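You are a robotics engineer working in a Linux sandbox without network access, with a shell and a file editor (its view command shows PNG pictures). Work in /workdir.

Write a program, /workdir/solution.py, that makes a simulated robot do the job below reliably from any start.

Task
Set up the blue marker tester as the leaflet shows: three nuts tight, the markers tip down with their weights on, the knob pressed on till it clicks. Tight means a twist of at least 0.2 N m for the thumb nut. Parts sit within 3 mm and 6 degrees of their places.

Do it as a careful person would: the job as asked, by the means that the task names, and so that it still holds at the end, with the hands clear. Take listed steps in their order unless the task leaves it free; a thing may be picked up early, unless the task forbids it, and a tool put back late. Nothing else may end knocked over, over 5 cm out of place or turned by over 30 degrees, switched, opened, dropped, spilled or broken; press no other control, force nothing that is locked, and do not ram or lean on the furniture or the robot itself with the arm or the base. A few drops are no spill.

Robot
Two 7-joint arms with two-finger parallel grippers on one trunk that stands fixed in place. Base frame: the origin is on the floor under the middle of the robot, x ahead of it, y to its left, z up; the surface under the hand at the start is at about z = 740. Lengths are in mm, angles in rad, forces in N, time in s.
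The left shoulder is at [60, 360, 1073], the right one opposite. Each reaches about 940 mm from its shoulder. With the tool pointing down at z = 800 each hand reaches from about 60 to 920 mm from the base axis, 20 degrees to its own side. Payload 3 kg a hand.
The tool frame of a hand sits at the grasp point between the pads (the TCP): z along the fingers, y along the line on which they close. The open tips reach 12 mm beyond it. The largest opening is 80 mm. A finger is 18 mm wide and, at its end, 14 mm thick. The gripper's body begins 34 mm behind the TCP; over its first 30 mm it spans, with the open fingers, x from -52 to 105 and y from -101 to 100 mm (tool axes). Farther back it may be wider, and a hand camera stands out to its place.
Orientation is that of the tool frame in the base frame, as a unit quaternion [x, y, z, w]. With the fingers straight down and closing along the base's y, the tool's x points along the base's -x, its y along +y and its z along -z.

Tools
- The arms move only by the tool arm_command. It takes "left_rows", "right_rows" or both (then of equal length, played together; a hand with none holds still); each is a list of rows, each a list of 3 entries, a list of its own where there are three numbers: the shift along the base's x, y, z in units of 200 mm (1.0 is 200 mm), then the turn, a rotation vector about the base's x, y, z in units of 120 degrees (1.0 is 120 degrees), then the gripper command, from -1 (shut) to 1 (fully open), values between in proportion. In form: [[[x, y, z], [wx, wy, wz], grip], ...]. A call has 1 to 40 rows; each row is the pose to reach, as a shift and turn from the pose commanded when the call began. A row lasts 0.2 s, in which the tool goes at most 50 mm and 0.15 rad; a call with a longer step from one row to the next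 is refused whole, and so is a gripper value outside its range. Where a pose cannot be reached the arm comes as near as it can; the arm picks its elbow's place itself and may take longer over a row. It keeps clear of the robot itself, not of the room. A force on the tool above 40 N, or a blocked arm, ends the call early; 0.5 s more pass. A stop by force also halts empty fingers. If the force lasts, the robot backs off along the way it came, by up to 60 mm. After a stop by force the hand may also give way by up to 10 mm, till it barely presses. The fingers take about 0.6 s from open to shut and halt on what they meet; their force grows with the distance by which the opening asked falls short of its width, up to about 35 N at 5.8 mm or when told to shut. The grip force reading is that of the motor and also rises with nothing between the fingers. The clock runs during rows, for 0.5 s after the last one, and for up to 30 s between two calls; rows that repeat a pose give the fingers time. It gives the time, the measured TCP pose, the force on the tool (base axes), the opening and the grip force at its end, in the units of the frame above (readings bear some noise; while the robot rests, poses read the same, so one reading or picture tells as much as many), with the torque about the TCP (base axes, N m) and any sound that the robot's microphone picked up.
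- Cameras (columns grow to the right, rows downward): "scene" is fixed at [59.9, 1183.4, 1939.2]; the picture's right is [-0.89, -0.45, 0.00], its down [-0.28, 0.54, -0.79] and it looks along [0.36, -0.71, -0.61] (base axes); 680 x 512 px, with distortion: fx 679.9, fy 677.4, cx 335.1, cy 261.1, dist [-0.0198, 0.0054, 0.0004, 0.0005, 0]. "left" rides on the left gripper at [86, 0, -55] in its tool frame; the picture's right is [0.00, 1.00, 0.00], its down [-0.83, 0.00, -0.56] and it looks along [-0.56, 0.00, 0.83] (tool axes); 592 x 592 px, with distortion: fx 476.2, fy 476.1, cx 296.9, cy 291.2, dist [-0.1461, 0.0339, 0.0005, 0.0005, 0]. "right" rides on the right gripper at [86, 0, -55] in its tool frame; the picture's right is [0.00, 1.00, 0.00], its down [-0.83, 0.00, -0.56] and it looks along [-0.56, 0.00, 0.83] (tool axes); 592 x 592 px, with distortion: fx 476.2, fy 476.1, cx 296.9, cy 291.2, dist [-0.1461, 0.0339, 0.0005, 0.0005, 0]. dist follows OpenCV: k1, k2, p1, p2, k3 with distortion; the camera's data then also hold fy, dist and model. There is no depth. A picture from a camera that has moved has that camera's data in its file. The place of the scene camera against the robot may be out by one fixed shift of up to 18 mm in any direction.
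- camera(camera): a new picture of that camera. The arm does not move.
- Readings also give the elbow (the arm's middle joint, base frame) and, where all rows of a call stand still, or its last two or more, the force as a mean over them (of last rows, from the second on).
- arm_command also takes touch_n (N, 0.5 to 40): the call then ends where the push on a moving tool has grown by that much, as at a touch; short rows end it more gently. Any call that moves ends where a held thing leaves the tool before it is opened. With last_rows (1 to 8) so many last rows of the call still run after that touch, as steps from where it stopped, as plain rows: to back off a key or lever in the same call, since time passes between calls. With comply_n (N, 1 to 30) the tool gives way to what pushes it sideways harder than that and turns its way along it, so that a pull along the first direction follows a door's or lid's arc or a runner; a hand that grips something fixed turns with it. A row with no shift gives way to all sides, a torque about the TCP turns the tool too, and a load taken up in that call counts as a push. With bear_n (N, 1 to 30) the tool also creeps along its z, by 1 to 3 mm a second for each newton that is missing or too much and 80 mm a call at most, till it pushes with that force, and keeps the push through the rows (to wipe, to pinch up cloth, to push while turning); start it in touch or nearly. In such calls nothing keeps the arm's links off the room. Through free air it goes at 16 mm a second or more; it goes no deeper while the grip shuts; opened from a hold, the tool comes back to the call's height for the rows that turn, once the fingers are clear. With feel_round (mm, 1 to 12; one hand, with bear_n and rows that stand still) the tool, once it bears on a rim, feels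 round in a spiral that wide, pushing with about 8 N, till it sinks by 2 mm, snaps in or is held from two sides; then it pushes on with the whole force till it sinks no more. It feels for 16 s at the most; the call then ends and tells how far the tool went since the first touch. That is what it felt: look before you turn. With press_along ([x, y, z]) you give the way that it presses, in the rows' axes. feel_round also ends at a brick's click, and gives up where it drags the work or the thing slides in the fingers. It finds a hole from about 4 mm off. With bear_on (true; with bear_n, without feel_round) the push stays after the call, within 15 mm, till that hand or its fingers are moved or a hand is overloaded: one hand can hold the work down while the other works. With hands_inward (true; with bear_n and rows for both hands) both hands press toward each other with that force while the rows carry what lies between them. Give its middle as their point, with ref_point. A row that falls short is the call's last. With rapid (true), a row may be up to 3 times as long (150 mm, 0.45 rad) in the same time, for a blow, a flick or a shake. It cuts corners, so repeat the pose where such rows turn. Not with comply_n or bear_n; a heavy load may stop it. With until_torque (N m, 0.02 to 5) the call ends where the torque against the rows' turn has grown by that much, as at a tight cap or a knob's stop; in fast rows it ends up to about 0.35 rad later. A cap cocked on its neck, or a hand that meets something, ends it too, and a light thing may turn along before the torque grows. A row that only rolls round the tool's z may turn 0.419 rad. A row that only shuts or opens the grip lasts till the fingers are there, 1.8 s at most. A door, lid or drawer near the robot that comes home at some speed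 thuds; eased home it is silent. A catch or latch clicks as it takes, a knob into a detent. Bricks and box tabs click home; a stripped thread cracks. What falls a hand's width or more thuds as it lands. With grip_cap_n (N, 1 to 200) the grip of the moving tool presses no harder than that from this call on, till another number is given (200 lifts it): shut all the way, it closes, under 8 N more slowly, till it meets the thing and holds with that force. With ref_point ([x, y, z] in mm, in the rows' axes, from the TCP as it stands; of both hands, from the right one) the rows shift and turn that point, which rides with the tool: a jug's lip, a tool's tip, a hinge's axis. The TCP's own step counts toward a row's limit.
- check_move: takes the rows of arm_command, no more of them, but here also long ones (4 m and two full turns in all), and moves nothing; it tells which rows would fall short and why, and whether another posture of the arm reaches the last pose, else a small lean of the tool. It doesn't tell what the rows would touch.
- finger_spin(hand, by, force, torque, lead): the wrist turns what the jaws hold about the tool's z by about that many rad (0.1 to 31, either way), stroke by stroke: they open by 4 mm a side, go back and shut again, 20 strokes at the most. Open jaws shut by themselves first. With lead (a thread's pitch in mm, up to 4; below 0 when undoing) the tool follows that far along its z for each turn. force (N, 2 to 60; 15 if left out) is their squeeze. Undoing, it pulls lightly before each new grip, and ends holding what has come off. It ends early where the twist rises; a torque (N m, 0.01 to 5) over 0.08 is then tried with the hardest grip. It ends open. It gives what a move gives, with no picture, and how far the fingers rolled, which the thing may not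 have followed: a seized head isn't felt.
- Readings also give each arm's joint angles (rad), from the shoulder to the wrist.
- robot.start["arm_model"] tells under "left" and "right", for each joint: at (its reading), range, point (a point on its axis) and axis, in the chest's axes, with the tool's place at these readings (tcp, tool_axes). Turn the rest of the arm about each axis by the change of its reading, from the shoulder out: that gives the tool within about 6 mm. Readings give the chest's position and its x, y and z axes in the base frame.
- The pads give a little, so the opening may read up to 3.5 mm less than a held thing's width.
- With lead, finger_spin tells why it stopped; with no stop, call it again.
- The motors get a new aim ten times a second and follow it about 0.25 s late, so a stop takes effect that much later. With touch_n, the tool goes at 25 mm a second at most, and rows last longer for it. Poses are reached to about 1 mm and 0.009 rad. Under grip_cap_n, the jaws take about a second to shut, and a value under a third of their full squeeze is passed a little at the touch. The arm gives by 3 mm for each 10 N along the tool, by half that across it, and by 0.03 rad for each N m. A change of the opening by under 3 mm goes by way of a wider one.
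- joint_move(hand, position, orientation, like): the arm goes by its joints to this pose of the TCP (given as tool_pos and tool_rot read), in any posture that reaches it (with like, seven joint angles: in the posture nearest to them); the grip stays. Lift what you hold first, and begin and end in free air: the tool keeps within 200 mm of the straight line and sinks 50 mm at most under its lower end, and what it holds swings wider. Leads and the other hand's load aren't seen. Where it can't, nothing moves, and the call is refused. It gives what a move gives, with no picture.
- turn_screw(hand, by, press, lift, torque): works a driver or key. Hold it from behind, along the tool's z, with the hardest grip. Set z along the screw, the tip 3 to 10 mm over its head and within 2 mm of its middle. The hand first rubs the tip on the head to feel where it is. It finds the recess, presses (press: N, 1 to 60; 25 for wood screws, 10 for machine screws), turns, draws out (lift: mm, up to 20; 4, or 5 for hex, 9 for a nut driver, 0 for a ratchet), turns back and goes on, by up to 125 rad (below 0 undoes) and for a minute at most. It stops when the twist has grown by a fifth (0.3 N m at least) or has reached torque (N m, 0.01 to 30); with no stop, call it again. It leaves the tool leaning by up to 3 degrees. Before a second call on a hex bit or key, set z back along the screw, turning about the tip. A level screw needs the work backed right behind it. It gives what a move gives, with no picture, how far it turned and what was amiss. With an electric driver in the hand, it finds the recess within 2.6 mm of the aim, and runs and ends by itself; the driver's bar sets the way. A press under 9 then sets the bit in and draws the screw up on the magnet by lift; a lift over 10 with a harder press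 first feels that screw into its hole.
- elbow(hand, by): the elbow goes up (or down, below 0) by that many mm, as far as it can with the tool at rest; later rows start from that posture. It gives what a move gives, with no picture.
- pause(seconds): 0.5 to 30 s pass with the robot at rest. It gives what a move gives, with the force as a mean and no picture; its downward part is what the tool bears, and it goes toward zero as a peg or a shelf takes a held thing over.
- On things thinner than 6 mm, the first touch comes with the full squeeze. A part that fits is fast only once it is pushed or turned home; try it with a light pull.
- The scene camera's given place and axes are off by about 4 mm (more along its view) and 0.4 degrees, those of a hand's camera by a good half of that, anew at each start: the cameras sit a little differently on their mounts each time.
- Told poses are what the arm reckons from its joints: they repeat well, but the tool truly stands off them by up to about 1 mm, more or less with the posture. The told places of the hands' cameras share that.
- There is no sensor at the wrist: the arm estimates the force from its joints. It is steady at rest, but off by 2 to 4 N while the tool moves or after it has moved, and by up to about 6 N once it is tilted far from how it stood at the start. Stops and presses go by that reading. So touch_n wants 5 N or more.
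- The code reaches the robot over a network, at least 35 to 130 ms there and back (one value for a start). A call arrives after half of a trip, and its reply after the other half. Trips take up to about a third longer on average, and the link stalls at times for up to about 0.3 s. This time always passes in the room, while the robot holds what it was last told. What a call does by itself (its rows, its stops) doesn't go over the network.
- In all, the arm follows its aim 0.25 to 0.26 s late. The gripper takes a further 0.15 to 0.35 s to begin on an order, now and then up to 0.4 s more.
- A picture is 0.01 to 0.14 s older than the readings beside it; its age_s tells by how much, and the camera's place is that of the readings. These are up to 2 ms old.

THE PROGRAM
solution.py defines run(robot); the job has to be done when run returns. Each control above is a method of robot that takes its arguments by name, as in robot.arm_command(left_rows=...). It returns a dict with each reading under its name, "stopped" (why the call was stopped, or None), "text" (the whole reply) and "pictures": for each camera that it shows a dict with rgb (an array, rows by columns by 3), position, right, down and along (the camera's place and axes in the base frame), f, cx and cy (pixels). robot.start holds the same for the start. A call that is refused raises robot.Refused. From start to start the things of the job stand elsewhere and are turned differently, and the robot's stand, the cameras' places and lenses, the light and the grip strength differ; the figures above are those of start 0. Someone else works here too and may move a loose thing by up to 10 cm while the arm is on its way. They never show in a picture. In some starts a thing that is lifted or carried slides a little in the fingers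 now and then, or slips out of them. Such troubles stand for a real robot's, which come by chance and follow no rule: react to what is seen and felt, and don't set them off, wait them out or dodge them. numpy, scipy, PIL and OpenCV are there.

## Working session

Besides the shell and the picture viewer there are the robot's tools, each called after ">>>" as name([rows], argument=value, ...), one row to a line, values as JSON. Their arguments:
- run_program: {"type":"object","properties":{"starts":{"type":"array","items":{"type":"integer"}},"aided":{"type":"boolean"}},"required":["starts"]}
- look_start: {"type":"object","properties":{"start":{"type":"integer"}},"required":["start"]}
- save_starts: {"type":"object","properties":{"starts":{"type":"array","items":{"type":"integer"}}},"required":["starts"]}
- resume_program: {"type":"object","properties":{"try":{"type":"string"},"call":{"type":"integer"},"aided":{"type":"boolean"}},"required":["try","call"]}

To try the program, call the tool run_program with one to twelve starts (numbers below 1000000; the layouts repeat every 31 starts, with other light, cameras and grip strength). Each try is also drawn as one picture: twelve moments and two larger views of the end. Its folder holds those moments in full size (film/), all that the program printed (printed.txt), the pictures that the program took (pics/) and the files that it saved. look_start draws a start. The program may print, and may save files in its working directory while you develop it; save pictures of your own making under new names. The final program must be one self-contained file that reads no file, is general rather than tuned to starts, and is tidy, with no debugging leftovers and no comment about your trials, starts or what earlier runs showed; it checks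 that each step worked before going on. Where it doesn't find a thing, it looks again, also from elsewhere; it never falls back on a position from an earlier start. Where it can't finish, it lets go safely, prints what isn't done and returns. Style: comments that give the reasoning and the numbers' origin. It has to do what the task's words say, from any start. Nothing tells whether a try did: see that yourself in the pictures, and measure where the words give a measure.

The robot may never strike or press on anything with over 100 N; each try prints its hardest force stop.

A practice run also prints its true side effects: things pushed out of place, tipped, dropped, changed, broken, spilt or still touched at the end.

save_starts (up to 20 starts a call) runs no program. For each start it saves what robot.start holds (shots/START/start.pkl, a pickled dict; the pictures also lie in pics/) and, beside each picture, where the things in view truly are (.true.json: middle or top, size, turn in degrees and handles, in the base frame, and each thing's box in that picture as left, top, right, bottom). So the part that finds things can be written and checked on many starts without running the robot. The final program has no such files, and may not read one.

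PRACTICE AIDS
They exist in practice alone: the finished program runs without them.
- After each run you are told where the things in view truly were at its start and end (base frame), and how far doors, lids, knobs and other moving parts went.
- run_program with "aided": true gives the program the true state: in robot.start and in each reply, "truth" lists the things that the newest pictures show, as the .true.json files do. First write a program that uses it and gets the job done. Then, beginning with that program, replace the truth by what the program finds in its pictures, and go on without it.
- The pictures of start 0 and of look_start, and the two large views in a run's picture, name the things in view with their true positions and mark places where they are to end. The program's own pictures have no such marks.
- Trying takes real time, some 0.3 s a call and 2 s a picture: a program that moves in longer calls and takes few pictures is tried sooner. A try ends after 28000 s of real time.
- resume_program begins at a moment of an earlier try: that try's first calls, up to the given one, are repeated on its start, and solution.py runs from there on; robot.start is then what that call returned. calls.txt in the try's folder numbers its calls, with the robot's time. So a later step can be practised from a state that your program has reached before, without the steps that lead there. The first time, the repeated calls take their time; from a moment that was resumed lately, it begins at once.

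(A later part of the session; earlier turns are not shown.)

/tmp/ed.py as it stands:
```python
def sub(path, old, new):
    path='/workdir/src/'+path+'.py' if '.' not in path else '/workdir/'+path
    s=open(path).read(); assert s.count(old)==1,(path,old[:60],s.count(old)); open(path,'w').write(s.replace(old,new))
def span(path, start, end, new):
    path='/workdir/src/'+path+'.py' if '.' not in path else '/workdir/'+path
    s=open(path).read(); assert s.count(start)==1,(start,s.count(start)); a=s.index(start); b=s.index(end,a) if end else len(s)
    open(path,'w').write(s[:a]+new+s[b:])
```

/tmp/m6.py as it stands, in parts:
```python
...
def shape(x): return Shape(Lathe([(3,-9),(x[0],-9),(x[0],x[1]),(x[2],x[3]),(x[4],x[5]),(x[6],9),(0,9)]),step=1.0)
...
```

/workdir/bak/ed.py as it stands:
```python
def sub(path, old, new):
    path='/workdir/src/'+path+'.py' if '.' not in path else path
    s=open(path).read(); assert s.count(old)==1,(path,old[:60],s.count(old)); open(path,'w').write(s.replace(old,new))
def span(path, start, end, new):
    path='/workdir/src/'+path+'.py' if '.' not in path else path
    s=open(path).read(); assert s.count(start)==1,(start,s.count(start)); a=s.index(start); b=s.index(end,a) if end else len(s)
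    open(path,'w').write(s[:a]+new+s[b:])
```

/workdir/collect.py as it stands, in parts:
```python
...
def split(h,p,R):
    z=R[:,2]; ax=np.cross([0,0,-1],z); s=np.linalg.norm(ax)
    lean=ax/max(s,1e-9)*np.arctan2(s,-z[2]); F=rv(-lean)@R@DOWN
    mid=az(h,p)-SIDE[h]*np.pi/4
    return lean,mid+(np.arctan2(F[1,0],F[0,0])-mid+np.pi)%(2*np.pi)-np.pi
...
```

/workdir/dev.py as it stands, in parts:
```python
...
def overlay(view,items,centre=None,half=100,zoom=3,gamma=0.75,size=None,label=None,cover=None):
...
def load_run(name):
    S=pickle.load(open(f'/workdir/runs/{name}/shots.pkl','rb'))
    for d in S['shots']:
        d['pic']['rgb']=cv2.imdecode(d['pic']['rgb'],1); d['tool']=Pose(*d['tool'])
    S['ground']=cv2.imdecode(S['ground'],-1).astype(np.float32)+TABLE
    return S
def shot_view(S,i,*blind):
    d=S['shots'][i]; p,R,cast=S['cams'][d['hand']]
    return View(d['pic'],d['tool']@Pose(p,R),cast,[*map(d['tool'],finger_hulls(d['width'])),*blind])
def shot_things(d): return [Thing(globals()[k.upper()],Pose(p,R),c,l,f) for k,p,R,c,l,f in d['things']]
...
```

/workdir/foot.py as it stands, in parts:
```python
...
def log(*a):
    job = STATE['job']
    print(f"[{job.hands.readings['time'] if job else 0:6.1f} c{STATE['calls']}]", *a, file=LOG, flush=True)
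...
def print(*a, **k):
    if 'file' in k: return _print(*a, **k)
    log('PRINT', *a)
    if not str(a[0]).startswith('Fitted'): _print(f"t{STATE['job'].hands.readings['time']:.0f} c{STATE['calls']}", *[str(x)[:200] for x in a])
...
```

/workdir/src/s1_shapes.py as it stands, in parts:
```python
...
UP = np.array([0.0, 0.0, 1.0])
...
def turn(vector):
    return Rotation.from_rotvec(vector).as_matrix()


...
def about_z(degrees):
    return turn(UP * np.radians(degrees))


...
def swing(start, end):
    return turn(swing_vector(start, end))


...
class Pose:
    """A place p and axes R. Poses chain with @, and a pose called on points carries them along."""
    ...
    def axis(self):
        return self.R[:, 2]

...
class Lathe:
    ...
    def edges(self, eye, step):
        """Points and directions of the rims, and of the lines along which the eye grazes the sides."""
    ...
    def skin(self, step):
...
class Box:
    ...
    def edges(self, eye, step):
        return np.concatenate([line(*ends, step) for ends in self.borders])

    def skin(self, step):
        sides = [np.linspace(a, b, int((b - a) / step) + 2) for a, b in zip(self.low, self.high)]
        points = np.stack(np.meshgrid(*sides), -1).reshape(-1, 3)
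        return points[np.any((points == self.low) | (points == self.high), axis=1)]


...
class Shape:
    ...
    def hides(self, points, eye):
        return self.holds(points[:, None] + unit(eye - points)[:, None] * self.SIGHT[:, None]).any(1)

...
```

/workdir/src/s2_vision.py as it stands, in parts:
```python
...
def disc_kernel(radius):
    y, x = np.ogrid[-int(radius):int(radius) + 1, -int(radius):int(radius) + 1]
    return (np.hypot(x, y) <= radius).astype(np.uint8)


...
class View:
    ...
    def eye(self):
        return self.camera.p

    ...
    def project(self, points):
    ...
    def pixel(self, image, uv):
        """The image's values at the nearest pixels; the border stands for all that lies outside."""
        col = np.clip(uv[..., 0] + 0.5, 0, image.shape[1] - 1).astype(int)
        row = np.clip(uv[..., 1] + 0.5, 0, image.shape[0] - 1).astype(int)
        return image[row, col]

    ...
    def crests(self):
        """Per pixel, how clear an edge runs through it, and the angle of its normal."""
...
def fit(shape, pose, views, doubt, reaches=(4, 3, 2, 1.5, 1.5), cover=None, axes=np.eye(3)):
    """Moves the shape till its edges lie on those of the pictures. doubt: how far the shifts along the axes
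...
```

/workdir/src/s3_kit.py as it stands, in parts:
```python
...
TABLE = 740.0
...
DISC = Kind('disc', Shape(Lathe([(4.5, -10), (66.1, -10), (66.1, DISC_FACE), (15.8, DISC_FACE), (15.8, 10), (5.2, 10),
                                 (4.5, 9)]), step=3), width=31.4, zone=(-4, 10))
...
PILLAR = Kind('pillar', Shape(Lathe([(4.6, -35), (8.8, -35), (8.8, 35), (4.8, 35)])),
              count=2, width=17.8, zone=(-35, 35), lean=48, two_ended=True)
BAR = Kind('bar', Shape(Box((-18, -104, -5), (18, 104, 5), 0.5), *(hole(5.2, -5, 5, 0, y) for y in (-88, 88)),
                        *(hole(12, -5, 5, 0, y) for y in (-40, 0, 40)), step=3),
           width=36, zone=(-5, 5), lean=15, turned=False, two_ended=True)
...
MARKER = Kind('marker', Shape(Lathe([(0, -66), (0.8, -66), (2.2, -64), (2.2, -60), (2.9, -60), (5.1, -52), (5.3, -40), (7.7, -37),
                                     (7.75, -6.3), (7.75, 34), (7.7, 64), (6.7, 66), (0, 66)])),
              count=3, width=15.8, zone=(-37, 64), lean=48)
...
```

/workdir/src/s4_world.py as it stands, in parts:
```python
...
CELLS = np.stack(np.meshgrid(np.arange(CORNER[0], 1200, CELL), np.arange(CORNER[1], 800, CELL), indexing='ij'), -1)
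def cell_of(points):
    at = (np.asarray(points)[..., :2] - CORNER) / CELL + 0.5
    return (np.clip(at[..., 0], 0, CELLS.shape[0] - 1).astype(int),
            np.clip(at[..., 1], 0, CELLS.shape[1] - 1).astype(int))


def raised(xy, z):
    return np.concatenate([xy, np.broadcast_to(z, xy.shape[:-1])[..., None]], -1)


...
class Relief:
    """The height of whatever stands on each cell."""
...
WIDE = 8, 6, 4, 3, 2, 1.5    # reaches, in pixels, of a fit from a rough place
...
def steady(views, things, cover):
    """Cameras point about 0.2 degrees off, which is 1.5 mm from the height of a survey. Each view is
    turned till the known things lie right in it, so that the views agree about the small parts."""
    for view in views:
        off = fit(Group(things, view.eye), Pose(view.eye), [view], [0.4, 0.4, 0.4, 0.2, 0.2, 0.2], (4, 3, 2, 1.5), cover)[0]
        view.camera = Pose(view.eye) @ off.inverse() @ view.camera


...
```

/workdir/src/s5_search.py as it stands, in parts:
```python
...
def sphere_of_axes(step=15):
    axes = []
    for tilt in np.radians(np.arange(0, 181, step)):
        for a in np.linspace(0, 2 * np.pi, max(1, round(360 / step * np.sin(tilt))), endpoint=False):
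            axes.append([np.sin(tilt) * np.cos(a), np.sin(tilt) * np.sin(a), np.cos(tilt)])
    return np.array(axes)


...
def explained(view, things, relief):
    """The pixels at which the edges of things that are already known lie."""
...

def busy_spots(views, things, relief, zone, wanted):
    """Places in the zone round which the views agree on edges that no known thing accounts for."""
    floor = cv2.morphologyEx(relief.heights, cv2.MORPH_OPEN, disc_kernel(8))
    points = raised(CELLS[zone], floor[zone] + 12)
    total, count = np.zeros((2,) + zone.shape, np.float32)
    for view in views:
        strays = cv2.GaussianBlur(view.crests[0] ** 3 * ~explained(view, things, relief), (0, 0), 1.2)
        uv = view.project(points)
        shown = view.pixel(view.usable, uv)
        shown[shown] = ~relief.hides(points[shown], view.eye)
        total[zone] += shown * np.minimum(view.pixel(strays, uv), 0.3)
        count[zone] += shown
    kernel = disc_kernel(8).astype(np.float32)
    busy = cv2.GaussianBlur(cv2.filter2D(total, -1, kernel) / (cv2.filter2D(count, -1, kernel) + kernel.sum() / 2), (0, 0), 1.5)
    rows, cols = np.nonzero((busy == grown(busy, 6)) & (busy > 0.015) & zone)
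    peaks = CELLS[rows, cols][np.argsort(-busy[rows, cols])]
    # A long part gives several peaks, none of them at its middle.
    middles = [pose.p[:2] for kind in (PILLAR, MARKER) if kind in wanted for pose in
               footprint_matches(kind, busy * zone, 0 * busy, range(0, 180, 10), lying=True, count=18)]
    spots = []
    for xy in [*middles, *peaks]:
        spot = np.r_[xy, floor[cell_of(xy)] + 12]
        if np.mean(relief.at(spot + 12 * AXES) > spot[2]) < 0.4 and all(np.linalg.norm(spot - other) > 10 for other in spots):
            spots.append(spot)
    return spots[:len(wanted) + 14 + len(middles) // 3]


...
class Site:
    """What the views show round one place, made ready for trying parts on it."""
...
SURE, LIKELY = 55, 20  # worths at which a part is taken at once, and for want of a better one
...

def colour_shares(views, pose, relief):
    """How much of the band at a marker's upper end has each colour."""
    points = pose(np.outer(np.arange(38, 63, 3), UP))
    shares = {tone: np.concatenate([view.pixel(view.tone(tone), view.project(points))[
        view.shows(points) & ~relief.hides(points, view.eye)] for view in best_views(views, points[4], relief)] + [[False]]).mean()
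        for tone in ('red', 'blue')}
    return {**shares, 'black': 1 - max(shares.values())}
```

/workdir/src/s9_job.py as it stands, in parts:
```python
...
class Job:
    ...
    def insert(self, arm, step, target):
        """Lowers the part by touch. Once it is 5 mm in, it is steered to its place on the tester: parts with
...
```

```bash
cd /workdir; cat src/s1_shapes.py src/s2_vision.py
```

```text
import contextlib
import copy
import functools
import heapq
import itertools
import re
from dataclasses import dataclass, replace

import cv2
import numpy as np
from scipy.spatial.transform import Rotation

UP = np.array([0.0, 0.0, 1.0])


def unit(v):
    v = np.asarray(v, float)
    return v / np.maximum(np.linalg.norm(v, axis=-1, keepdims=True), 1e-9)


def turn(vector):
    return Rotation.from_rotvec(vector).as_matrix()


def turn_vector(matrix):
    return Rotation.from_matrix(matrix).as_rotvec()


def about_z(degrees):
    return turn(UP * np.radians(degrees))


def swing_vector(start, end):
    """The shortest turn that takes the direction start to the direction end."""
    axis = np.cross(start, end)
    size = np.linalg.norm(axis)
    if size < 1e-9:
        return np.zeros(3) if np.dot(start, end) > 0 else np.array([np.pi, 0, 0])
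    return axis / size * np.arctan2(size, np.dot(start, end))


def swing(start, end):
    return turn(swing_vector(start, end))


def degrees_between(a, b):
    return np.degrees(np.arccos(np.clip(np.dot(a, b), -1, 1)))


class Pose:
    """A place p and axes R. Poses chain with @, and a pose called on points carries them along."""

    def __init__(self, p=(0, 0, 0), R=np.eye(3)):
        self.p, self.R = np.array(p, float), np.array(R, float)

    def __matmul__(self, other):
        return Pose(self(other.p), self.R @ other.R)

    def __call__(self, points):
        return np.asarray(points, float) @ self.R.T + self.p

    def inverse(self):
        return Pose(-self.p @ self.R, self.R.T)

    def shifted(self, by):
        return Pose(self.p + by, self.R)

    def at_height(self, z):
        return Pose([self.p[0], self.p[1], z], self.R)

    @property
    def axis(self):
        return self.R[:, 2]

    @property
    def tilt(self):
        return degrees_between(self.axis, UP)

    @property
    def yaw(self):
        return np.degrees(np.arctan2(self.R[1, 0], self.R[0, 0]))


# ---------------------------------------------------------------- shapes

class Lathe:
    """A turned body, given by its outline: (radius, height) from the bottom, outward, up and back in."""

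    def __init__(self, outline, at=(0, 0, 0), cut=False):
        self.outline, self.at, self.cut = np.array(outline, float), np.array(at, float), cut
        self.low, self.radius = self.outline[:, 1].min(), self.outline[:, 0].max()
        cells = np.round((self.outline - [0, self.low]) * 10).astype(np.int32) + [0, 4]
        self.section = np.zeros((cells[:, 1].max() + 5, cells[:, 0].max() + 5), np.uint8)
        cv2.fillPoly(self.section, [cells], 1)
        # A skin of 0.2 mm counts as air, so that a body doesn't hide the edges that lie on it.
        self.section = (cv2.dilate if cut else cv2.erode)(self.section, np.ones((5, 5), np.uint8)) > 0

    def holds(self, points):
        q = points - self.at
        row = np.clip((q[..., 2] - self.low) * 10 + 4.5, 0, self.section.shape[0] - 1).astype(int)
        col = np.minimum(np.hypot(q[..., 0], q[..., 1]) * 10 + 0.5, self.section.shape[1] - 1).astype(int)
        return self.section[row, col]

    def edges(self, eye, step):
        """Points and directions of the rims, and of the lines along which the eye grazes the sides."""
        eye = eye - self.at
        found = []
        for r, h in self.outline[self.outline[:, 0] > 0]:
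            a = np.linspace(0, 2 * np.pi, max(8, int(2 * np.pi * r / step)), endpoint=False)
            c, s, zero = np.cos(a), np.sin(a), 0 * a
            found.append(np.stack([r * c, r * s, zero + h, -s, c, zero], 1))
        for (r0, h0), (r1, h1) in zip(self.outline, self.outline[1:]):
            if h1 - h0 < 2.5 or self.cut:
                continue
            cosine = (r0 + (r1 - r0) / (h1 - h0) * (eye[2] - h0)) / max(np.hypot(*eye[:2]), 1e-6)
            for side in (1, -1) if abs(cosine) < 1 else ():
                a = np.arctan2(eye[1], eye[0]) + side * np.arccos(cosine)
                found.append(line([r0 * np.cos(a), r0 * np.sin(a), h0], [r1 * np.cos(a), r1 * np.sin(a), h1], step))
        return np.concatenate(found) + np.r_[self.at, 0, 0, 0]

    def skin(self, step):
        rings = []
        for start, end in zip(self.outline, self.outline[1:]):
            for r, h in np.linspace(start, end, int(np.linalg.norm(end - start) / step) + 2):
                a = np.linspace(0, 2 * np.pi, int(2 * np.pi * r / step) + 1, endpoint=False)
                rings.append(np.stack([r * np.cos(a), r * np.sin(a), 0 * a + h], 1))
        return np.unique(np.concatenate(rings), axis=0) + self.at


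class Box:
    cut = False

    def __init__(self, low, high, chamfer=0):
        self.low, self.high, self.chamfer = np.array(low, float), np.array(high, float), chamfer
        self.borders = set()
        for face, inset in enumerate(chamfer * (1 - np.eye(3))):
            corners = itertools.product(*zip(self.low + inset, self.high - inset))
            self.borders |= {(a, b) for a, b in itertools.combinations(corners, 2)
                             if a[face] == b[face] and np.count_nonzero(np.subtract(a, b)) == 1}

    def holds(self, points):
        depths = np.minimum(points - self.low, self.high - points)
        return (depths.min(-1) > 0.2) & (depths.sum(-1) - depths.max(-1) > self.chamfer + 0.3)

    def edges(self, eye, step):
        return np.concatenate([line(*ends, step) for ends in self.borders])

    def skin(self, step):
        sides = [np.linspace(a, b, int((b - a) / step) + 2) for a, b in zip(self.low, self.high)]
        points = np.stack(np.meshgrid(*sides), -1).reshape(-1, 3)
        return points[np.any((points == self.low) | (points == self.high), axis=1)]


def line(start, end, step):
    start, end = np.array(start, float), np.array(end, float)
    count = max(1, round(np.linalg.norm(end - start) / step))
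    points = start + np.outer((np.arange(count) + 0.5) / count, end - start)
    return np.c_[points, np.tile(unit(end - start), (count, 1))]


class Shape:
    """Bodies that make up one thing. step is the spacing of the points along its edges."""
    SIGHT = np.array([0.7, 1.5, 3, 5, 8, 12, 17, 23, 30, 40, 55])

    def __init__(self, *bodies, step=2.0):
        self.bodies, self.step = bodies, step

    def holds(self, points):
        inside = np.zeros(points.shape[:-1], bool)
        for body in self.bodies:
            inside = inside & ~body.holds(points) if body.cut else inside | body.holds(points)
        return inside

    def hides(self, points, eye):
        return self.holds(points[:, None] + unit(eye - points)[:, None] * self.SIGHT[:, None]).any(1)

    def edges(self, pose, eye, coarse=1):
        """The edges that the eye sees, as points and directions in the base frame."""
        eye = pose.inverse()(eye)
        found = np.concatenate([body.edges(eye, self.step * coarse) for body in self.bodies])
        found = found[~self.hides(found[:, :3], eye)]
        return pose(found[:, :3]), found[:, 3:] @ pose.R.T

    @functools.cache
    def skin(self, step):
        return np.concatenate([body.skin(step) for body in self.bodies if not body.cut])

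    def aspects(self):
        """A turned shape's edges as seen from 0, 10, ... 180 degrees off its axis, padded to one length,
        and which entries count."""
        eyes = [350 * np.array([np.sin(a), 0, np.cos(a)]) for a in np.radians(np.arange(0, 181, 10))]
        seen = [np.hstack(self.edges(Pose(), eye, coarse=1.7)) for eye in eyes]
        length = max(map(len, seen))
        return (np.array([np.resize(edges, (length, 6)) for edges in seen]),
                np.array([np.arange(length) < len(edges) for edges in seen]))


# ---------------------------------------------------------------- pictures

FAINT = 0.028  # a step of this share of the brightness per pixel counts as half an edge
GRAINY = 2.5   # as does one of this many times the picture's median slope, which is its grain
WAYS = 8       # edge directions that are told apart

# Colours are read as log(red / green), log(blue / green), which shade leaves alone. The mat, the
# commonest colour in view, serves as grey card against each camera's cast: it lies this far from grey.
MAT_CHROMA = np.array([-0.17, -0.08])
# Hue (degrees), its tolerance and the least saturation, in that same plane.
TONES = {'yellow': (-80, 15, 0.3), 'brown': (-48, 17, 0.3), 'red': (0, 28, 0.35), 'blue': (118, 35, 0.18)}


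def disc_kernel(radius):
    y, x = np.ogrid[-int(radius):int(radius) + 1, -int(radius):int(radius) + 1]
    return (np.hypot(x, y) <= radius).astype(np.uint8)


def grown(image, radius):
    return cv2.dilate(image.astype(np.uint8) if image.dtype == bool else image, disc_kernel(radius)).astype(image.dtype)


def chroma_of(rgb):
    logs = np.log(cv2.GaussianBlur(rgb.astype(np.float32), (0, 0), 1.2) + 3)
    return logs[..., [0, 2]] - logs[..., [1]]


def colour_cast(pictures):
    """What grey looks like to a camera, from the commonest greenish colour in its pictures."""
    chroma = np.concatenate([chroma_of(picture['rgb'])[::4, ::4].reshape(-1, 2) for picture in pictures])
    counts, reds, blues = np.histogram2d(*chroma.T, bins=50, range=[(-0.55, -0.05), (-0.35, 0.15)])
    row, col = np.unravel_index(np.argmax(cv2.GaussianBlur(counts, (0, 0), 1.5)), counts.shape)
    return np.array([reds[row], blues[col]]) + 0.005 - MAT_CHROMA


def way_index(normals):
    return np.round(np.arctan2(normals[..., 1], normals[..., 0]) * WAYS / np.pi).astype(int) % WAYS


class View:
    """A picture with its camera (x right, y down, z along the view). blind: groups of points whose
    hulls block the view, as the fingers do."""

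    def __init__(self, picture, camera, cast=(0, 0), blind=()):
        self.camera, self.cast = camera, np.float32(cast)
        self.focal = np.array([picture['f'], picture.get('fy', picture['f'])])
        self.middle = np.array([picture['cx'], picture['cy']])
        self.lens = np.array(picture.get('dist', np.zeros(5)), float)
        self.rgb = cv2.GaussianBlur(picture['rgb'].astype(np.float32), (0, 0), 0.7)
        self.grain = np.median(np.linalg.norm(self.rgb[::3, 2:] - self.rgb[::3, :-2], axis=2)) / 2
        self.usable = np.zeros(self.rgb.shape[:2], bool)
        self.usable[4:-4, 4:-4] = True
        for points in blind:
            self.usable &= ~grown(self.hull(points), 3)

    @property
    def eye(self):
        return self.camera.p

    def closer(self, centre, reach, density=1.4):
        """The part within reach mm of a point, as a view of its own with that many pixels to the mm."""
        zoom = density * np.linalg.norm(centre - self.eye) / self.focal[0]
        half = int(reach * density)
        corner = np.c_[zoom * np.eye(2), half - zoom * self.project(centre)]
        part = View.__new__(View)
        part.camera, part.cast, part.lens = self.camera, self.cast, self.lens
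        part.grain = self.grain * min(zoom, 1 / zoom)
        part.focal, part.middle = self.focal * zoom, corner @ np.r_[self.middle, 1]
        smooth = cv2.GaussianBlur(self.rgb, (0, 0), 0.7 * np.sqrt(max(zoom ** -2 - 1, 0.01)))
        part.rgb = cv2.warpAffine(smooth, corner, (2 * half, 2 * half), borderMode=cv2.BORDER_REPLICATE)
        part.usable = cv2.warpAffine(self.usable.astype(np.uint8), corner, (2 * half, 2 * half)) > 0
        part.usable[[0, -1]] = part.usable[:, [0, -1]] = False
        return part

    def project(self, points):
        q = (np.asarray(points, float) - self.eye) @ self.camera.R
        xy = np.clip(q[..., :2] / np.maximum(q[..., 2:], 1.0), -1.5, 1.5)
        x, y = xy[..., 0], xy[..., 1]
        k1, k2, p1, p2, k3 = self.lens
        r2 = x * x + y * y
        radial = 1 + r2 * (k1 + r2 * (k2 + r2 * k3))
        return np.stack([x * radial + 2 * p1 * x * y + p2 * (r2 + 2 * x * x),
                         y * radial + 2 * p2 * x * y + p1 * (r2 + 2 * y * y)], -1) * self.focal + self.middle

    def pixel(self, image, uv):
        """The image's values at the nearest pixels; the border stands for all that lies outside."""
        col = np.clip(uv[..., 0] + 0.5, 0, image.shape[1] - 1).astype(int)
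        row = np.clip(uv[..., 1] + 0.5, 0, image.shape[0] - 1).astype(int)
        return image[row, col]

    def shows(self, points):
        return self.pixel(self.usable, self.project(points))

    def hull(self, points):
        mask = np.zeros(self.usable.shape, np.uint8)
        return cv2.fillConvexPoly(mask, cv2.convexHull(self.project(points).round().astype(np.int32)), 1) > 0

    def normals(self, points, ways, uv):
        return unit(self.project(points + 0.1 * ways) - uv)[..., ::-1] * [1, -1]

    def outline(self, shape, pose, cover=None):
        """The shape's edge points that this picture can show, their pixels, and the normals there."""
        points, ways = shape.edges(pose, self.eye)
        uv = self.project(points)
        shown = self.pixel(self.usable, uv)
        if cover is not None:
            shown &= ~cover.hides(points, self.eye)
        return points[shown], uv[shown], self.normals(points, ways, uv)[shown]

    def chroma(self):
        return chroma_of(self.rgb) - self.cast

    def tone(self, name):
        """Which pixels have this colour."""
        if name == 'mat':
            return np.linalg.norm(self.chroma - MAT_CHROMA, axis=2) < 0.07
        saturation = np.linalg.norm(self.chroma, axis=2)
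        if name == 'grey':
            return (saturation < 0.2) & ~self.tone('mat')
        hue, tolerance, least = TONES[name]
        hues = np.degrees(np.arctan2(self.chroma[..., 1], self.chroma[..., 0]))
        return (np.abs(hues - hue) < tolerance) & (saturation > least)

    def sharpness(self, slope, level):
        return slope ** 2 / (slope ** 2 + (FAINT * (level + 15)) ** 2 + (GRAINY * self.grain) ** 2)

    def crests(self):
        """Per pixel, how clear an edge runs through it, and the angle of its normal."""
        level = cv2.blur(self.rgb.mean(2), (9, 9))
        gx, gy = (cv2.Sobel(self.rgb, cv2.CV_32F, *order) / 8 for order in ((1, 0), (0, 1)))
        xx, xy, yy = (gx * gx).sum(2), (gx * gy).sum(2), (gy * gy).sum(2)
        slope, angle = np.sqrt(np.hypot(xx - yy, 2 * xy)), 0.5 * np.arctan2(2 * xy, xx - yy)
        rows, cols = np.indices(slope.shape, np.float32)
        beside = [cv2.remap(slope, cols + k * np.cos(angle), rows + k * np.sin(angle), cv2.INTER_LINEAR) for k in (-1, 1)]
        return self.sharpness(slope, level) * (slope >= np.maximum(*beside)), angle

    def nearest_edges(self, uv, normals, reach):
        """How far along each normal the best edge lies (pixels), and how clear it is (0 to 1)."""
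        offsets = np.arange(-np.ceil(reach) - 1.5, np.ceil(reach) + 1.6, 0.5)
        at = (uv[:, None] + normals[:, None] * offsets[:, None]).astype(np.float32)
        along = (normals[:, None, ::-1] * [1, -1]).astype(np.float32)
        strips = [cv2.remap(self.rgb, at + k * along, None, cv2.INTER_LINEAR) for k in (-1, 0, 1)]
        profile = sum(strips) / 3
        level = profile.mean((1, 2))[:, None]
        slope = np.linalg.norm(profile[:, 2:] - profile[:, :-2], axis=2)
        crosswise = np.linalg.norm(strips[2] - strips[0], axis=2)[:, 2:-2] / 2
        before, peak, after = slope[:, :-2], slope[:, 1:-1], slope[:, 2:]
        place = offsets[2:-2] + 0.25 * (after - before) / np.maximum(2 * peak - before - after, 1e-6)
        clear = self.sharpness(np.maximum(peak - 1.5 * crosswise, 0), level) * ((peak >= before) & (peak > after))
        best = np.argmax(clear * (peak / (level + 15) + 0.3) * np.exp(-(offsets[2:-2] / reach) ** 2), axis=1)
        rows = np.arange(len(uv))
        return np.clip(place[rows, best], -reach - 1, reach + 1), clear[rows, best]


def motion(view, points, uv, normals, centre):
    """How far the points' pixels move along their normals for small shifts of, and turns about, the centre."""
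    shift = np.stack([((view.project(points + 0.01 * e) - uv) * normals).sum(1) * 100 for e in np.eye(3)], 1)
    return np.c_[shift, np.cross(points - centre, shift)]


def fit(shape, pose, views, doubt, reaches=(4, 3, 2, 1.5, 1.5), cover=None, axes=np.eye(3)):
    """Moves the shape till its edges lie on those of the pictures. doubt: how far the shifts along the axes
    (mm) and the turns about them (degrees) may be off at the outset. Gives the pose and the share of the edges found."""
    frame = np.kron(np.eye(2), axes)
    weight = frame / (np.r_[doubt[:3], np.radians(doubt[3:])] + 1e-5) ** 2 @ frame.T
    moved, score = np.zeros(6), 0.0
    for reach in reaches:
        rows = []
        for view in views:
            points, uv, normals = view.outline(shape, pose, cover)
            if len(points) >= 8:
                # Neighbouring points share their errors, so a view weighs as 30 points at the most.
                rows.append(np.c_[motion(view, points, uv, normals, pose.p), *view.nearest_edges(uv, normals, reach),
                                  np.full(len(points), min(1, 30 / len(points)))])
        if not rows:
            return pose, 0.0
        rows = np.concatenate(rows)
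        slope, (gap, clear, share) = rows[:, :6], rows[:, 6:].T
        step = np.zeros(6)
        for _ in range(4):
            agree = share * clear / (1 + ((gap - slope @ step) / (0.5 * reach)) ** 2) ** 2
            step = np.linalg.solve(slope.T @ (slope * agree[:, None]) + weight, slope.T @ (gap * agree) - weight @ moved)
        moved += step
        pose = Pose(pose.p + step[:3], turn(step[3:]) @ pose.R)
        score = np.mean(clear * np.exp(-(gap - slope @ step) ** 2))
    return pose, score


def borne_out(shape, pose, view):
    """For each patch of 4 pixels that the shape's edges cross, how well the picture shows an edge there.
    Unlike a fit's score, this doesn't count it many times if several rims fall on one line."""
    _, uv, normals = view.outline(shape, pose)
    if len(uv) < 8:
        return np.zeros(1)
    gap, clear = view.nearest_edges(uv, normals, 1.5)
    patches = np.unique(uv // 4, axis=0, return_inverse=True)[1].ravel()
    best = np.zeros(patches.max() + 1)
    np.maximum.at(best, patches, clear * np.exp(-gap ** 2))
    return best
```

```bash
cd /workdir; python - <<'E'
import glob,re
for f in sorted(glob.glob('runs/0[23]*/log.txt')+glob.glob('runs/040*/log.txt')):
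    L=open(f).read().split('\n')
    for i,l in enumerate(L):
        if 'PRINT' in l and 'slipped out' in l:
            j=max(k for k in range(i) if 'TAKE' in L[k]) if any('TAKE' in x for x in L[:i]) else None
            calls=[x for x in L[j:i] if x.startswith('      .')]
            last=calls[-1]
            m=re.search(r'TAKE (\w+) (\[.*?\]) .*pitch (\S+) at (\[.*?\])',L[j])
            print(f[5:-8],m.group(1),m.group(2),m.group(3),m.group(4),'|',re.search(r'n\d+ (\{.*?\})? ?p\[.*?\]',last).group(0), 'left' if 'left the tool' in last else '')
E
```

```text
026_start15 bar [501.1 -68.3 745. ] 0 [0.  0.  8.8] | n2  p[471.7, -72.5, 782.3] left
026_start15 ring [ 772.6 -168.3  745. ] 0 [0.  0.  8.8] | n24  p[480.3, 1.3, 799.9] left
026_start21 weight [ 488.4 -232.1  754. ] 0 [0.  0.  4.8] | n15  p[657.8, -230.9, 916.8] left
026_start24 ring [802.3 223.1 745. ] -6 [0.  0.  9.7] | n4  p[802.0, 224.8, 772.7] 
026_start24 pillar [719.8 120.2 785. ] 10 [ 0.   0.  28.4] | n18  p[732.3, 48.4, 922.4] left
026_start9 ring [ 488.3 -159.6  745. ] 0 [0.  0.  8.8] | n12  p[697.3, -89.3, 859.2] left
037_start19 weight [552.9 191.5 754. ] 0 [0.  0.  4.8] | n20  p[659.9, 23.9, 892.0] left
037_start19 weight [551.6 192.7 754. ] 0 [0.  0.  4.8] | n20  p[668.7, 9.6, 901.7] left
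038_start22 nut [536.3 199.7 747.5] -3 [0.  0.  9.3] | n17  p[614.1, 86.3, 830.1] left
038_start42 weight [ 602.6 -154.7  754. ] 0 [0.  0.  4.8] | n17  p[733.3, -150.5, 994.4] left
038_start42 weight [ 488.  -126.3  754. ] 0 [0.  0.  4.8] | n18  p[578.2, -164.4, 897.7] left
038_start51 bush [767.3 246.1 755. ] 0 [0.  0.  7.8] | n31  p[645.3, 214.8, 882.4] left
038_start51 weight [536.5 -16.1 754. ] 0 [ 0.   0.  12.8] | n15  p[636.4, -50.4, 875.0] left
038_start51 weight [509.  108.8 754. ] 0 [0.  0.  4.8] | n18  p[682.6, -45.0, 919.5] left
038_start59 pillar [719.8 165.4 785. ] 20 [ 0.   0.  29.4] | n27  p[734.0, -56.3, 968.0] left
038_start59 weight [576.3 -62.7 754. ] 0 [0.  0.  4.8] | n17  p[608.4, -60.8, 869.2] left
038_start59 weight [ 555.3 -115.7  753. ] 125 [  4.    0.  -11.1] | n16  p[490.4, -100.4, 785.1] left
038_start9 disc [ 724.1 -335.6  750. ] 10 [ 0.   0.  10.8] | n21  p[724.7, -335.3, 889.2] left
038_start95 knob [ 465.9 -251.6  749. ] 0 [0.  0.  4.8] | n4  p[465.3, -252.9, 771.7] 
040_start43 nut [620.8 336.1 747.5] 0 [0.  0.  6.3] | n4  p[620.2, 336.1, 771.9] 
040_start43 nut [512.6 223.5 747.5] -3 [0.  0.  9.3] | n17  p[711.9, -25.6, 873.3] left
040_start43 bush [524.2 204.2 753.9] -42 [-2.8  0.  10.7] | n19  p[525.0, 207.7, 787.9] left
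040_start43 bush [556.7 214.6 753.5] -42 [-2.8  0.   6.7] | n19  p[534.6, 208.6, 788.1] left
040_start55 bar [463.9 -64.1 745. ] 0 [0.  0.  8.8] | n13  p[705.3, -87.3, 900.5] left
040_start55 nut [463.6 241.3 747.5] -3 [0.  0.  9.3] | n18  p[589.4, 53.2, 840.5] left
040_start63 disc [ 727.6 -357.9  750. ] 0 [0.  0.  9.4] | n4  p[729.2, -357.5, 777.0] 
```

```bash
cd /workdir; export OMP_NUM_THREADS=1; ls runs/041_start135 runs/041_start135/film | head -30; python - <<'E'
from dev import *
ims=[]
for n in (135,143,132,126,141,137,130,129):
    S=load_run(f'041_start{n}')
    sh=S['shots']
    T=shot_things(sh[-1])[0].pose
    # best of the last 12
    vs=[shot_view(S,i) for i in range(len(sh)-12,len(sh))]
    c=T.p+[0,80,0]
    k=min(range(12),key=lambda i:np.linalg.norm(vs[i].project(c)-[296,230]))
    ims.append(overlay(vs[k],[],size=450,label=f'{n} n{len(sh)}'))
    del S
cv2.imwrite('v/a.png',np.vstack([np.hstack(ims[:4]),np.hstack(ims[4:])])[...,::-1])
E
```

```text
runs/041_start135:
calls.txt
film
film.png
log.txt
pics
printed.txt
shots.pkl
solution.py

runs/041_start135/film:
00_0s.png
01_31s.png
02_49s.png
03_89s.png
04_139s.png
05_177s.png
06_211s.png
07_264s.png
08_336s.png
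09_479s.png
10_580s.png
11_734s.png
```

View /workdir/v/a.png

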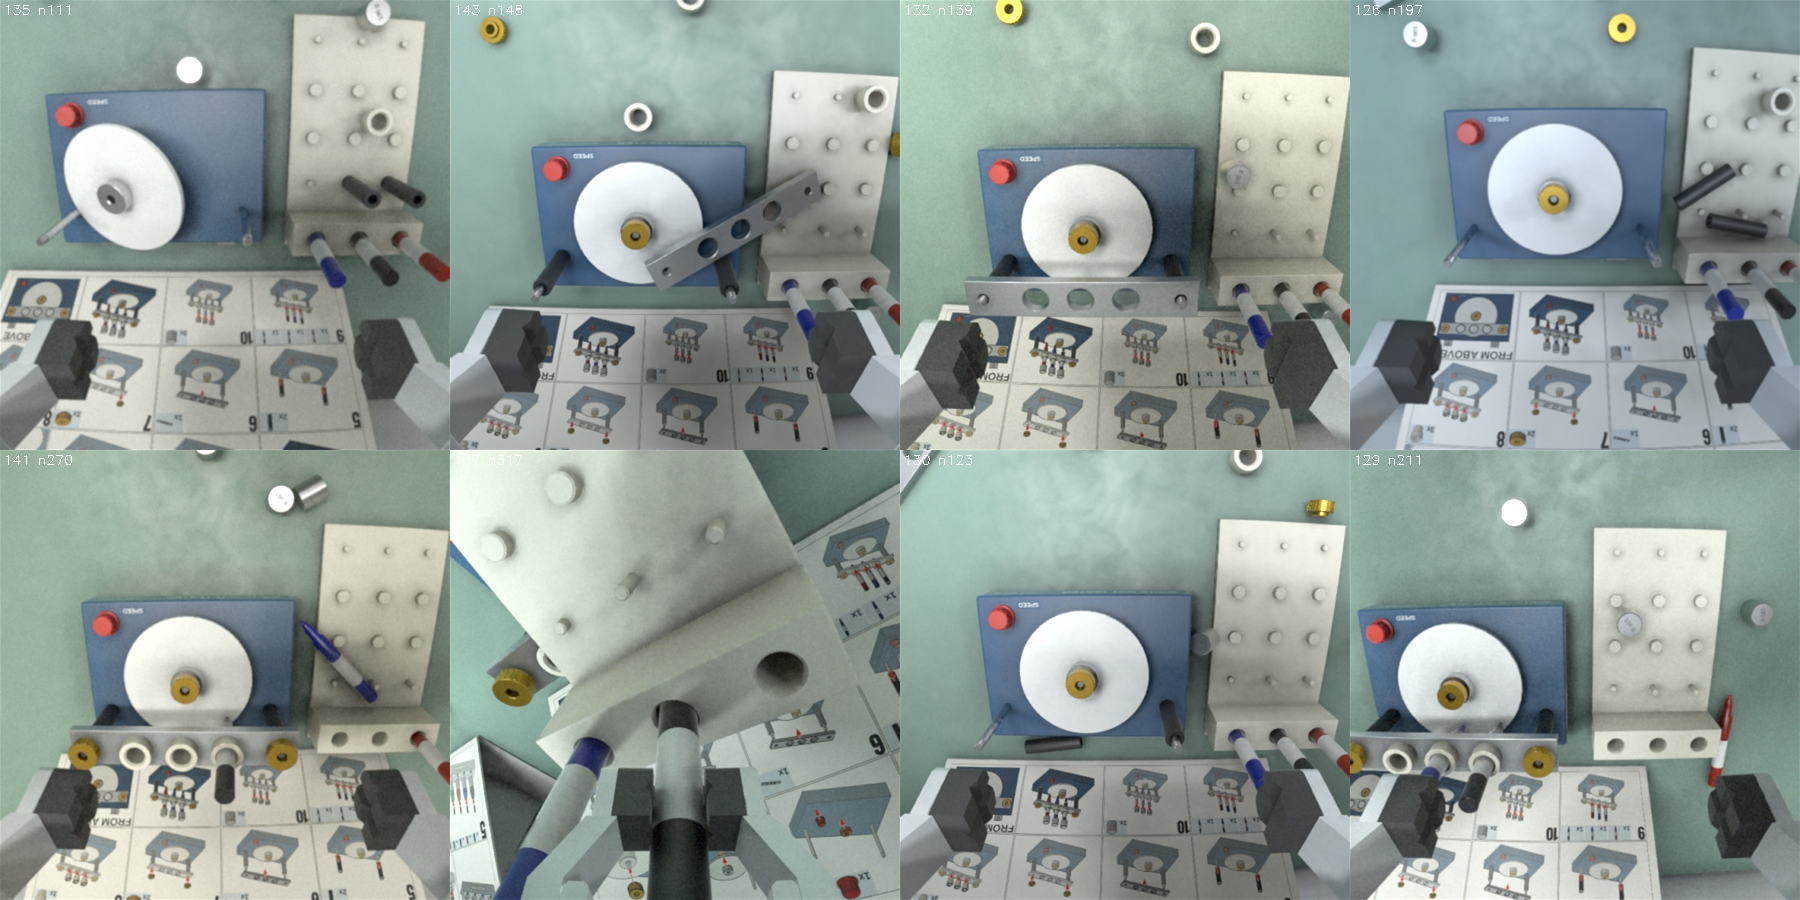

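```bash
cd /workdir; cp -r src bak/src_1040; export OMP_NUM_THREADS=1; python - <<'E'
exec(open('/tmp/ed.py').read())
span('s5_search','def busy_spots(','    kernel = disc_kernel(8)','''def stray_edges(views, things, relief, points, blur):
    """Per point: the sum over the views of edges there that no known thing accounts for, and how many views show it."""
    total, count = np.zeros((2, len(points)), np.float32)
    for view in views:
        strays = cv2.GaussianBlur(view.crests[0] ** 3 * ~explained(view, things, relief), (0, 0), blur)
        uv = view.project(points)
        shown = view.pixel(view.usable, uv)
        for batch in np.array_split(np.flatnonzero(shown), len(points) // 10000 + 1):
            shown[batch] = ~relief.hides(points[batch], view.eye)
        total += shown * np.minimum(view.pixel(strays, uv), 0.36 / blur)
        count += shown
    return total, count


def busy_spots(views, things, relief, zone, wanted):
    """Places in the zone round which the views agree on edges that no known thing accounts for."""
    floor = cv2.morphologyEx(relief.heights, cv2.MORPH_OPEN, disc_kernel(8))
    total, count = np.zeros((2,) + zone.shape, np.float32)
    total[zone], count[zone] = stray_edges(views, things, relief, raised(CELLS[zone], floor[zone] + 12), 1.2)
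''')
sub('s5_search','def colour_shares(','''def attitudes(kind):
    """Groups of ways in which a large part may lie. In each it keeps its heading, and tips till it is lowest."""
    if kind is DISC:
        return [[swing(UP, axis) for axis in sphere_of_axes(5) if axis[2] > 0.6]]
    level = np.eye(3) if kind is BAR else turn([np.pi / 2, 0, 0])
    return [[about_z(yaw) @ turn([np.radians(slope), 0, 0]) @ level for slope in range(-48, 49, 4)]
            for yaw in range(0, 360 if kind is MARKER else 180, 4 if kind is BAR else 6)]


def find_fallen(kind, views, things, ground, middle):
    """A large part that was dropped may lie askew on others. It is dropped in thought all round the tester's
    middle, on a grid of 4 mm, and fitted where its outline then meets most stray edges. Gives its pose or None."""
    relief = Relief(ground, things)
    corner, size, rim = np.r_[middle[:2] - [380, 420], TABLE], np.array([150, 240, 40]), 27
    grid = corner + 4 * np.moveaxis(np.indices(size), 0, -1)
    floor = cv2.dilate(relief.heights, np.ones((2, 2), np.uint8))[cell_of(grid[:, :, 0])] - TABLE
    air = (grid[..., 2] - TABLE > floor[..., None] - 6) & (ground[cell_of(grid)] == TABLE)
    total, count = stray_edges(views, things, relief, grid[air], 2.5)
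    evidence = np.zeros(size, np.float32)
    evidence[air] = total / (count + 2)
    offers = []
    for group in attitudes(kind):
        heights = np.zeros((len(group), *size[:2] - 2 * rim), np.float32)
        for R, height in zip(group, heights):
            points = kind.shape.skin(4) @ R.T
            points = points[np.argsort(points[:, 2])]
            cells, lowest = np.unique(np.round(points[:, :2] / 4).astype(int) + rim, axis=0, return_index=True)
            for (i, j), z in zip(cells, points[lowest, 2].tolist()):
                np.maximum(height, floor[i:i + height.shape[0], j:j + height.shape[1]] - z, out=height)
        for R, height, rests in zip(group, heights, (heights < heights.min(0) + 3) & (heights < 130)):
            outline = kind.shape.edges(Pose(R=R), 400 * UP, coarse=3)[0] / 4
            at = np.c_[np.argwhere(rests) + rim, height[rests] / 4]
            if len(at):
                i, j, k = (at[:, None] + outline + 0.5).astype(int).T
                scores = evidence[i, j, np.clip(k, 0, size[2] - 1)].mean(0)
                offers.append((scores.max(), Pose(corner + 4 * at[np.argmax(scores)], R)))
    found = []
    for _, guess in sorted(offers, key=lambda offer: -offer[0])[:16]:
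        site = Site(views, guess.p, things, relief, kind.size + 25)
        pose = fit(kind.shape, guess, site.views, [5, 5, 5, 6, 6, 6], (12, 8, *WIDE), relief)[0]
        found.append((site.merit(kind, pose), pose))
        if DEBUG: print(_, guess.p, guess.tilt, '->', pose.p, pose.tilt, found[-1][0], fit(kind.shape, pose, site.views, [1,1,1,1,1,1], (1.5,), relief)[1])
    merit, pose = max(found, key=lambda entry: entry[0])
    return pose if merit > SURE else None


def colour_shares(''')
E
cat > /tmp/f1.py <<'E'
import sys; sys.path.insert(0,'/workdir')
import dev
from dev import *
dev.DEBUG=True
def last_survey(n):
    S=load_run(f'041_start{n}'); sh=S['shots']
    i=max(i for i in range(len(sh)-11) if all(sh[i+k]['hand']==('left','right')[k%2] for k in range(12)))
    vs=[shot_view(S,k) for k in range(i,i+12)]
    return S,vs,shot_things(sh[i]),sh[i:i+12]
if __name__=='__main__':
  for a in sys.argv[1:]:
    n,k=a.split(':'); kind=globals()[k.upper()]
    S,vs,things,sh=last_survey(n)
    things=[t for t in things if t.kind is not kind or t.fitted or t.pose.tilt<15 and kind in (PILLAR,MARKER)]
    steady(vs,things[:2],Relief(S['ground'],things))
    print(a,{(t['name'],tuple(t['centre']),t['tilt']) for d in sh for t in d['truth'] if k in t['name']})
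    t=time.time(); p=find_fallen(kind,vs,things,S['ground'],things[0].pose.p); print('=>',p and (p.p,p.tilt),time.time()-t)
E
python /tmp/f1.py 135:disc 143:bar | cut -c1-170
```

```text
135:disc {('test disc', (715.0, -222.0, 816.0), 25)}
0.058303952 [ 715.99 -218.44  818.09] 24.99999999999999 -> [ 715.18 -222.87  815.75] 24.403555911756378 317.49281229361657 0.6955901299209643
0.058164198 [ 715.99 -218.44  818.08] 24.99999999999999 -> [ 715.17 -222.87  815.76] 24.400559988844275 314.3875059091875 0.6905564339538004
0.056994148 [ 715.99 -222.44  821.71] 29.99999999999998 -> [ 715.23 -222.81  815.85] 24.393354487056047 270.3713275093388 0.6595500389119919
0.056468293 [ 715.99 -222.44  821.7 ] 29.99999999999998 -> [ 715.23 -222.82  815.86] 24.396447122745638 271.4566770899337 0.6590838150434919
0.05584907 [ 715.99 -222.44  821.71] 29.999999999999993 -> [ 715.23 -222.81  815.85] 24.399604420943678 270.8037027054834 0.660259448954718
0.055400744 [ 715.99 -218.44  818.53] 24.99999999999999 -> [ 715.18 -222.86  815.75] 24.405099095105644 314.63203972343683 0.691828753071312
0.05475711 [ 715.99 -218.44  819.13] 24.99999999999999 -> [ 715.16 -222.86  815.76] 24.411230893298583 314.50296830857235 0.6934910255219943
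0.054163884 [ 711.99 -222.44  821.7 ] 29.999999999999993 -> [ 715.16 -222.86  815.79] 24.411052363927755 317.45621672081893 0.6999227326964408
0.05335059 [ 711.99 -222.44  821.7 ] 29.99999999999998 -> [ 715.16 -222.87  815.8 ] 24.399659079934047 319.2939923699537 0.7006279657579901
0.051913325 [ 711.99 -222.44  821.7 ] 29.99999999999998 -> [ 715.17 -222.87  815.78] 24.407712690521716 318.1884486535745 0.6991495187995219
0.051459078 [ 719.99 -218.44  821.71] 29.999999999999993 -> [ 715.17 -222.87  815.78] 24.408190847860393 315.9402864878177 0.6936091376433882
0.051425777 [ 711.99 -218.44  821.31] 20.00000000000001 -> [ 715.16 -222.87  815.79] 24.401265423030146 318.26099673426563 0.6990030597671988
0.05074031 [ 711.99 -218.44  821.37] 20.00000000000001 -> [ 715.16 -222.86  815.79] 24.387102106855597 318.19037014369553 0.6986050322698936
0.05008018 [ 719.99 -218.44  821.71] 29.999999999999993 -> [ 715.17 -222.87  815.78] 24.40571696333018 313.3656874646385 0.6922881487478472
0.050043922 [ 783.99 -242.44  830.2 ] 50.00000000000001 -> [ 787.26 -242.73  826.44] 48.708937951289364 -197.59183177285928 0.05739657281558245
0.048582714 [ 787.99 -246.44  829.04] 50.00000000000001 -> [ 789.19 -245.79  827.15] 48.44292483964387 -192.1710230906736 0.0609063584003277
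=> (array([ 715.16, -222.87,  815.8 ]), np.float64(24.399659079934047)) 13.91411805152893
143:bar {('bridge bar', (755.0, -35.0, 788.0), 19)}
0.06635581 [749.52 -36.38 790.74] 20.000000000000032 -> [754.76 -35.78 786.73] 18.72048386474032 532.2357426794904 0.5884603575085545
0.063905805 [749.52 -36.38 794.37] 12.000000000000018 -> [754.77 -35.78 786.75] 18.60079917123739 532.2358500035687 0.5888155718923774
0.06321341 [749.52 -36.38 792.29] 15.999999999999995 -> [754.76 -35.78 786.75] 18.685563843123024 528.7958313800003 0.5877967302871069
0.063201115 [749.52 -36.38 792.29] 15.999999999999972 -> [754.77 -35.77 786.75] 18.59040936264245 526.8885577738008 0.5874865170695894
0.06047566 [749.52 -36.38 792.08] 19.999999999999975 -> [754.77 -35.77 786.74] 18.64089491515909 528.2549139818798 0.5880128624306347
0.060357288 [749.52 -36.38 792.29] 15.999999999999924 -> [754.77 -35.77 786.74] 18.62747839765713 528.2031380301199 0.5875361941459728
0.05986516 [749.52 -36.38 792.08] 20.00000000000001 -> [754.78 -35.77 786.74] 18.584838719527237 527.5484237188726 0.5877951689062809
0.05986157 [745.52 -36.38 794.37] 12.000000000000018 -> [754.77 -35.77 786.76] 18.519309564218915 529.8040174917465 0.5883440335100781
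0.059167877 [745.52 -36.38 796.87] 23.999999999999943 -> [754.74 -35.77 786.8 ] 18.80753851564077 540.7085582949528 0.5933595382688283
0.05840703 [745.52 -32.38 796.87] 23.99999999999999 -> [754.74 -35.76 786.81] 18.793489379984656 537.1197214434111 0.5937666348602949
0.058070503 [745.52 -40.38 793.37] 15.999999999999972 -> [754.77 -35.78 786.75] 18.548532576891567 527.9571377155578 0.5901259361175638
0.05744275 [745.52 -36.38 796.81] 19.999999999999975 -> [754.75 -35.77 786.78] 18.72530095892608 538.5043990801321 0.5930303523828053
0.057036016 [745.52 -36.38 793.42] 20.00000000000001 -> [754.77 -35.77 786.76] 18.596564180196427 530.6905861626722 0.5910098369663519
0.056514777 [753.52 -40.38 795.19] 11.999999999999957 -> [754.79 -35.8  786.77] 18.57120701989319 529.8220106501002 0.5879355131013602
0.056097094 [773.52 -80.38 802.09] 3.99999999999995 -> [776.98 -82.92 801.57] 18.240373079861573 96.61103343806366 0.36710883591795784
0.055932485 [745.52 -40.38 798.81] 4.000000000000042 -> [753.17 -36.03 788.34] 17.281305476325656 106.63870214950165 0.3384173402974066
=> (array([754.74, -35.77, 786.8 ]), np.float64(18.80753851564077)) 24.755695104599
```

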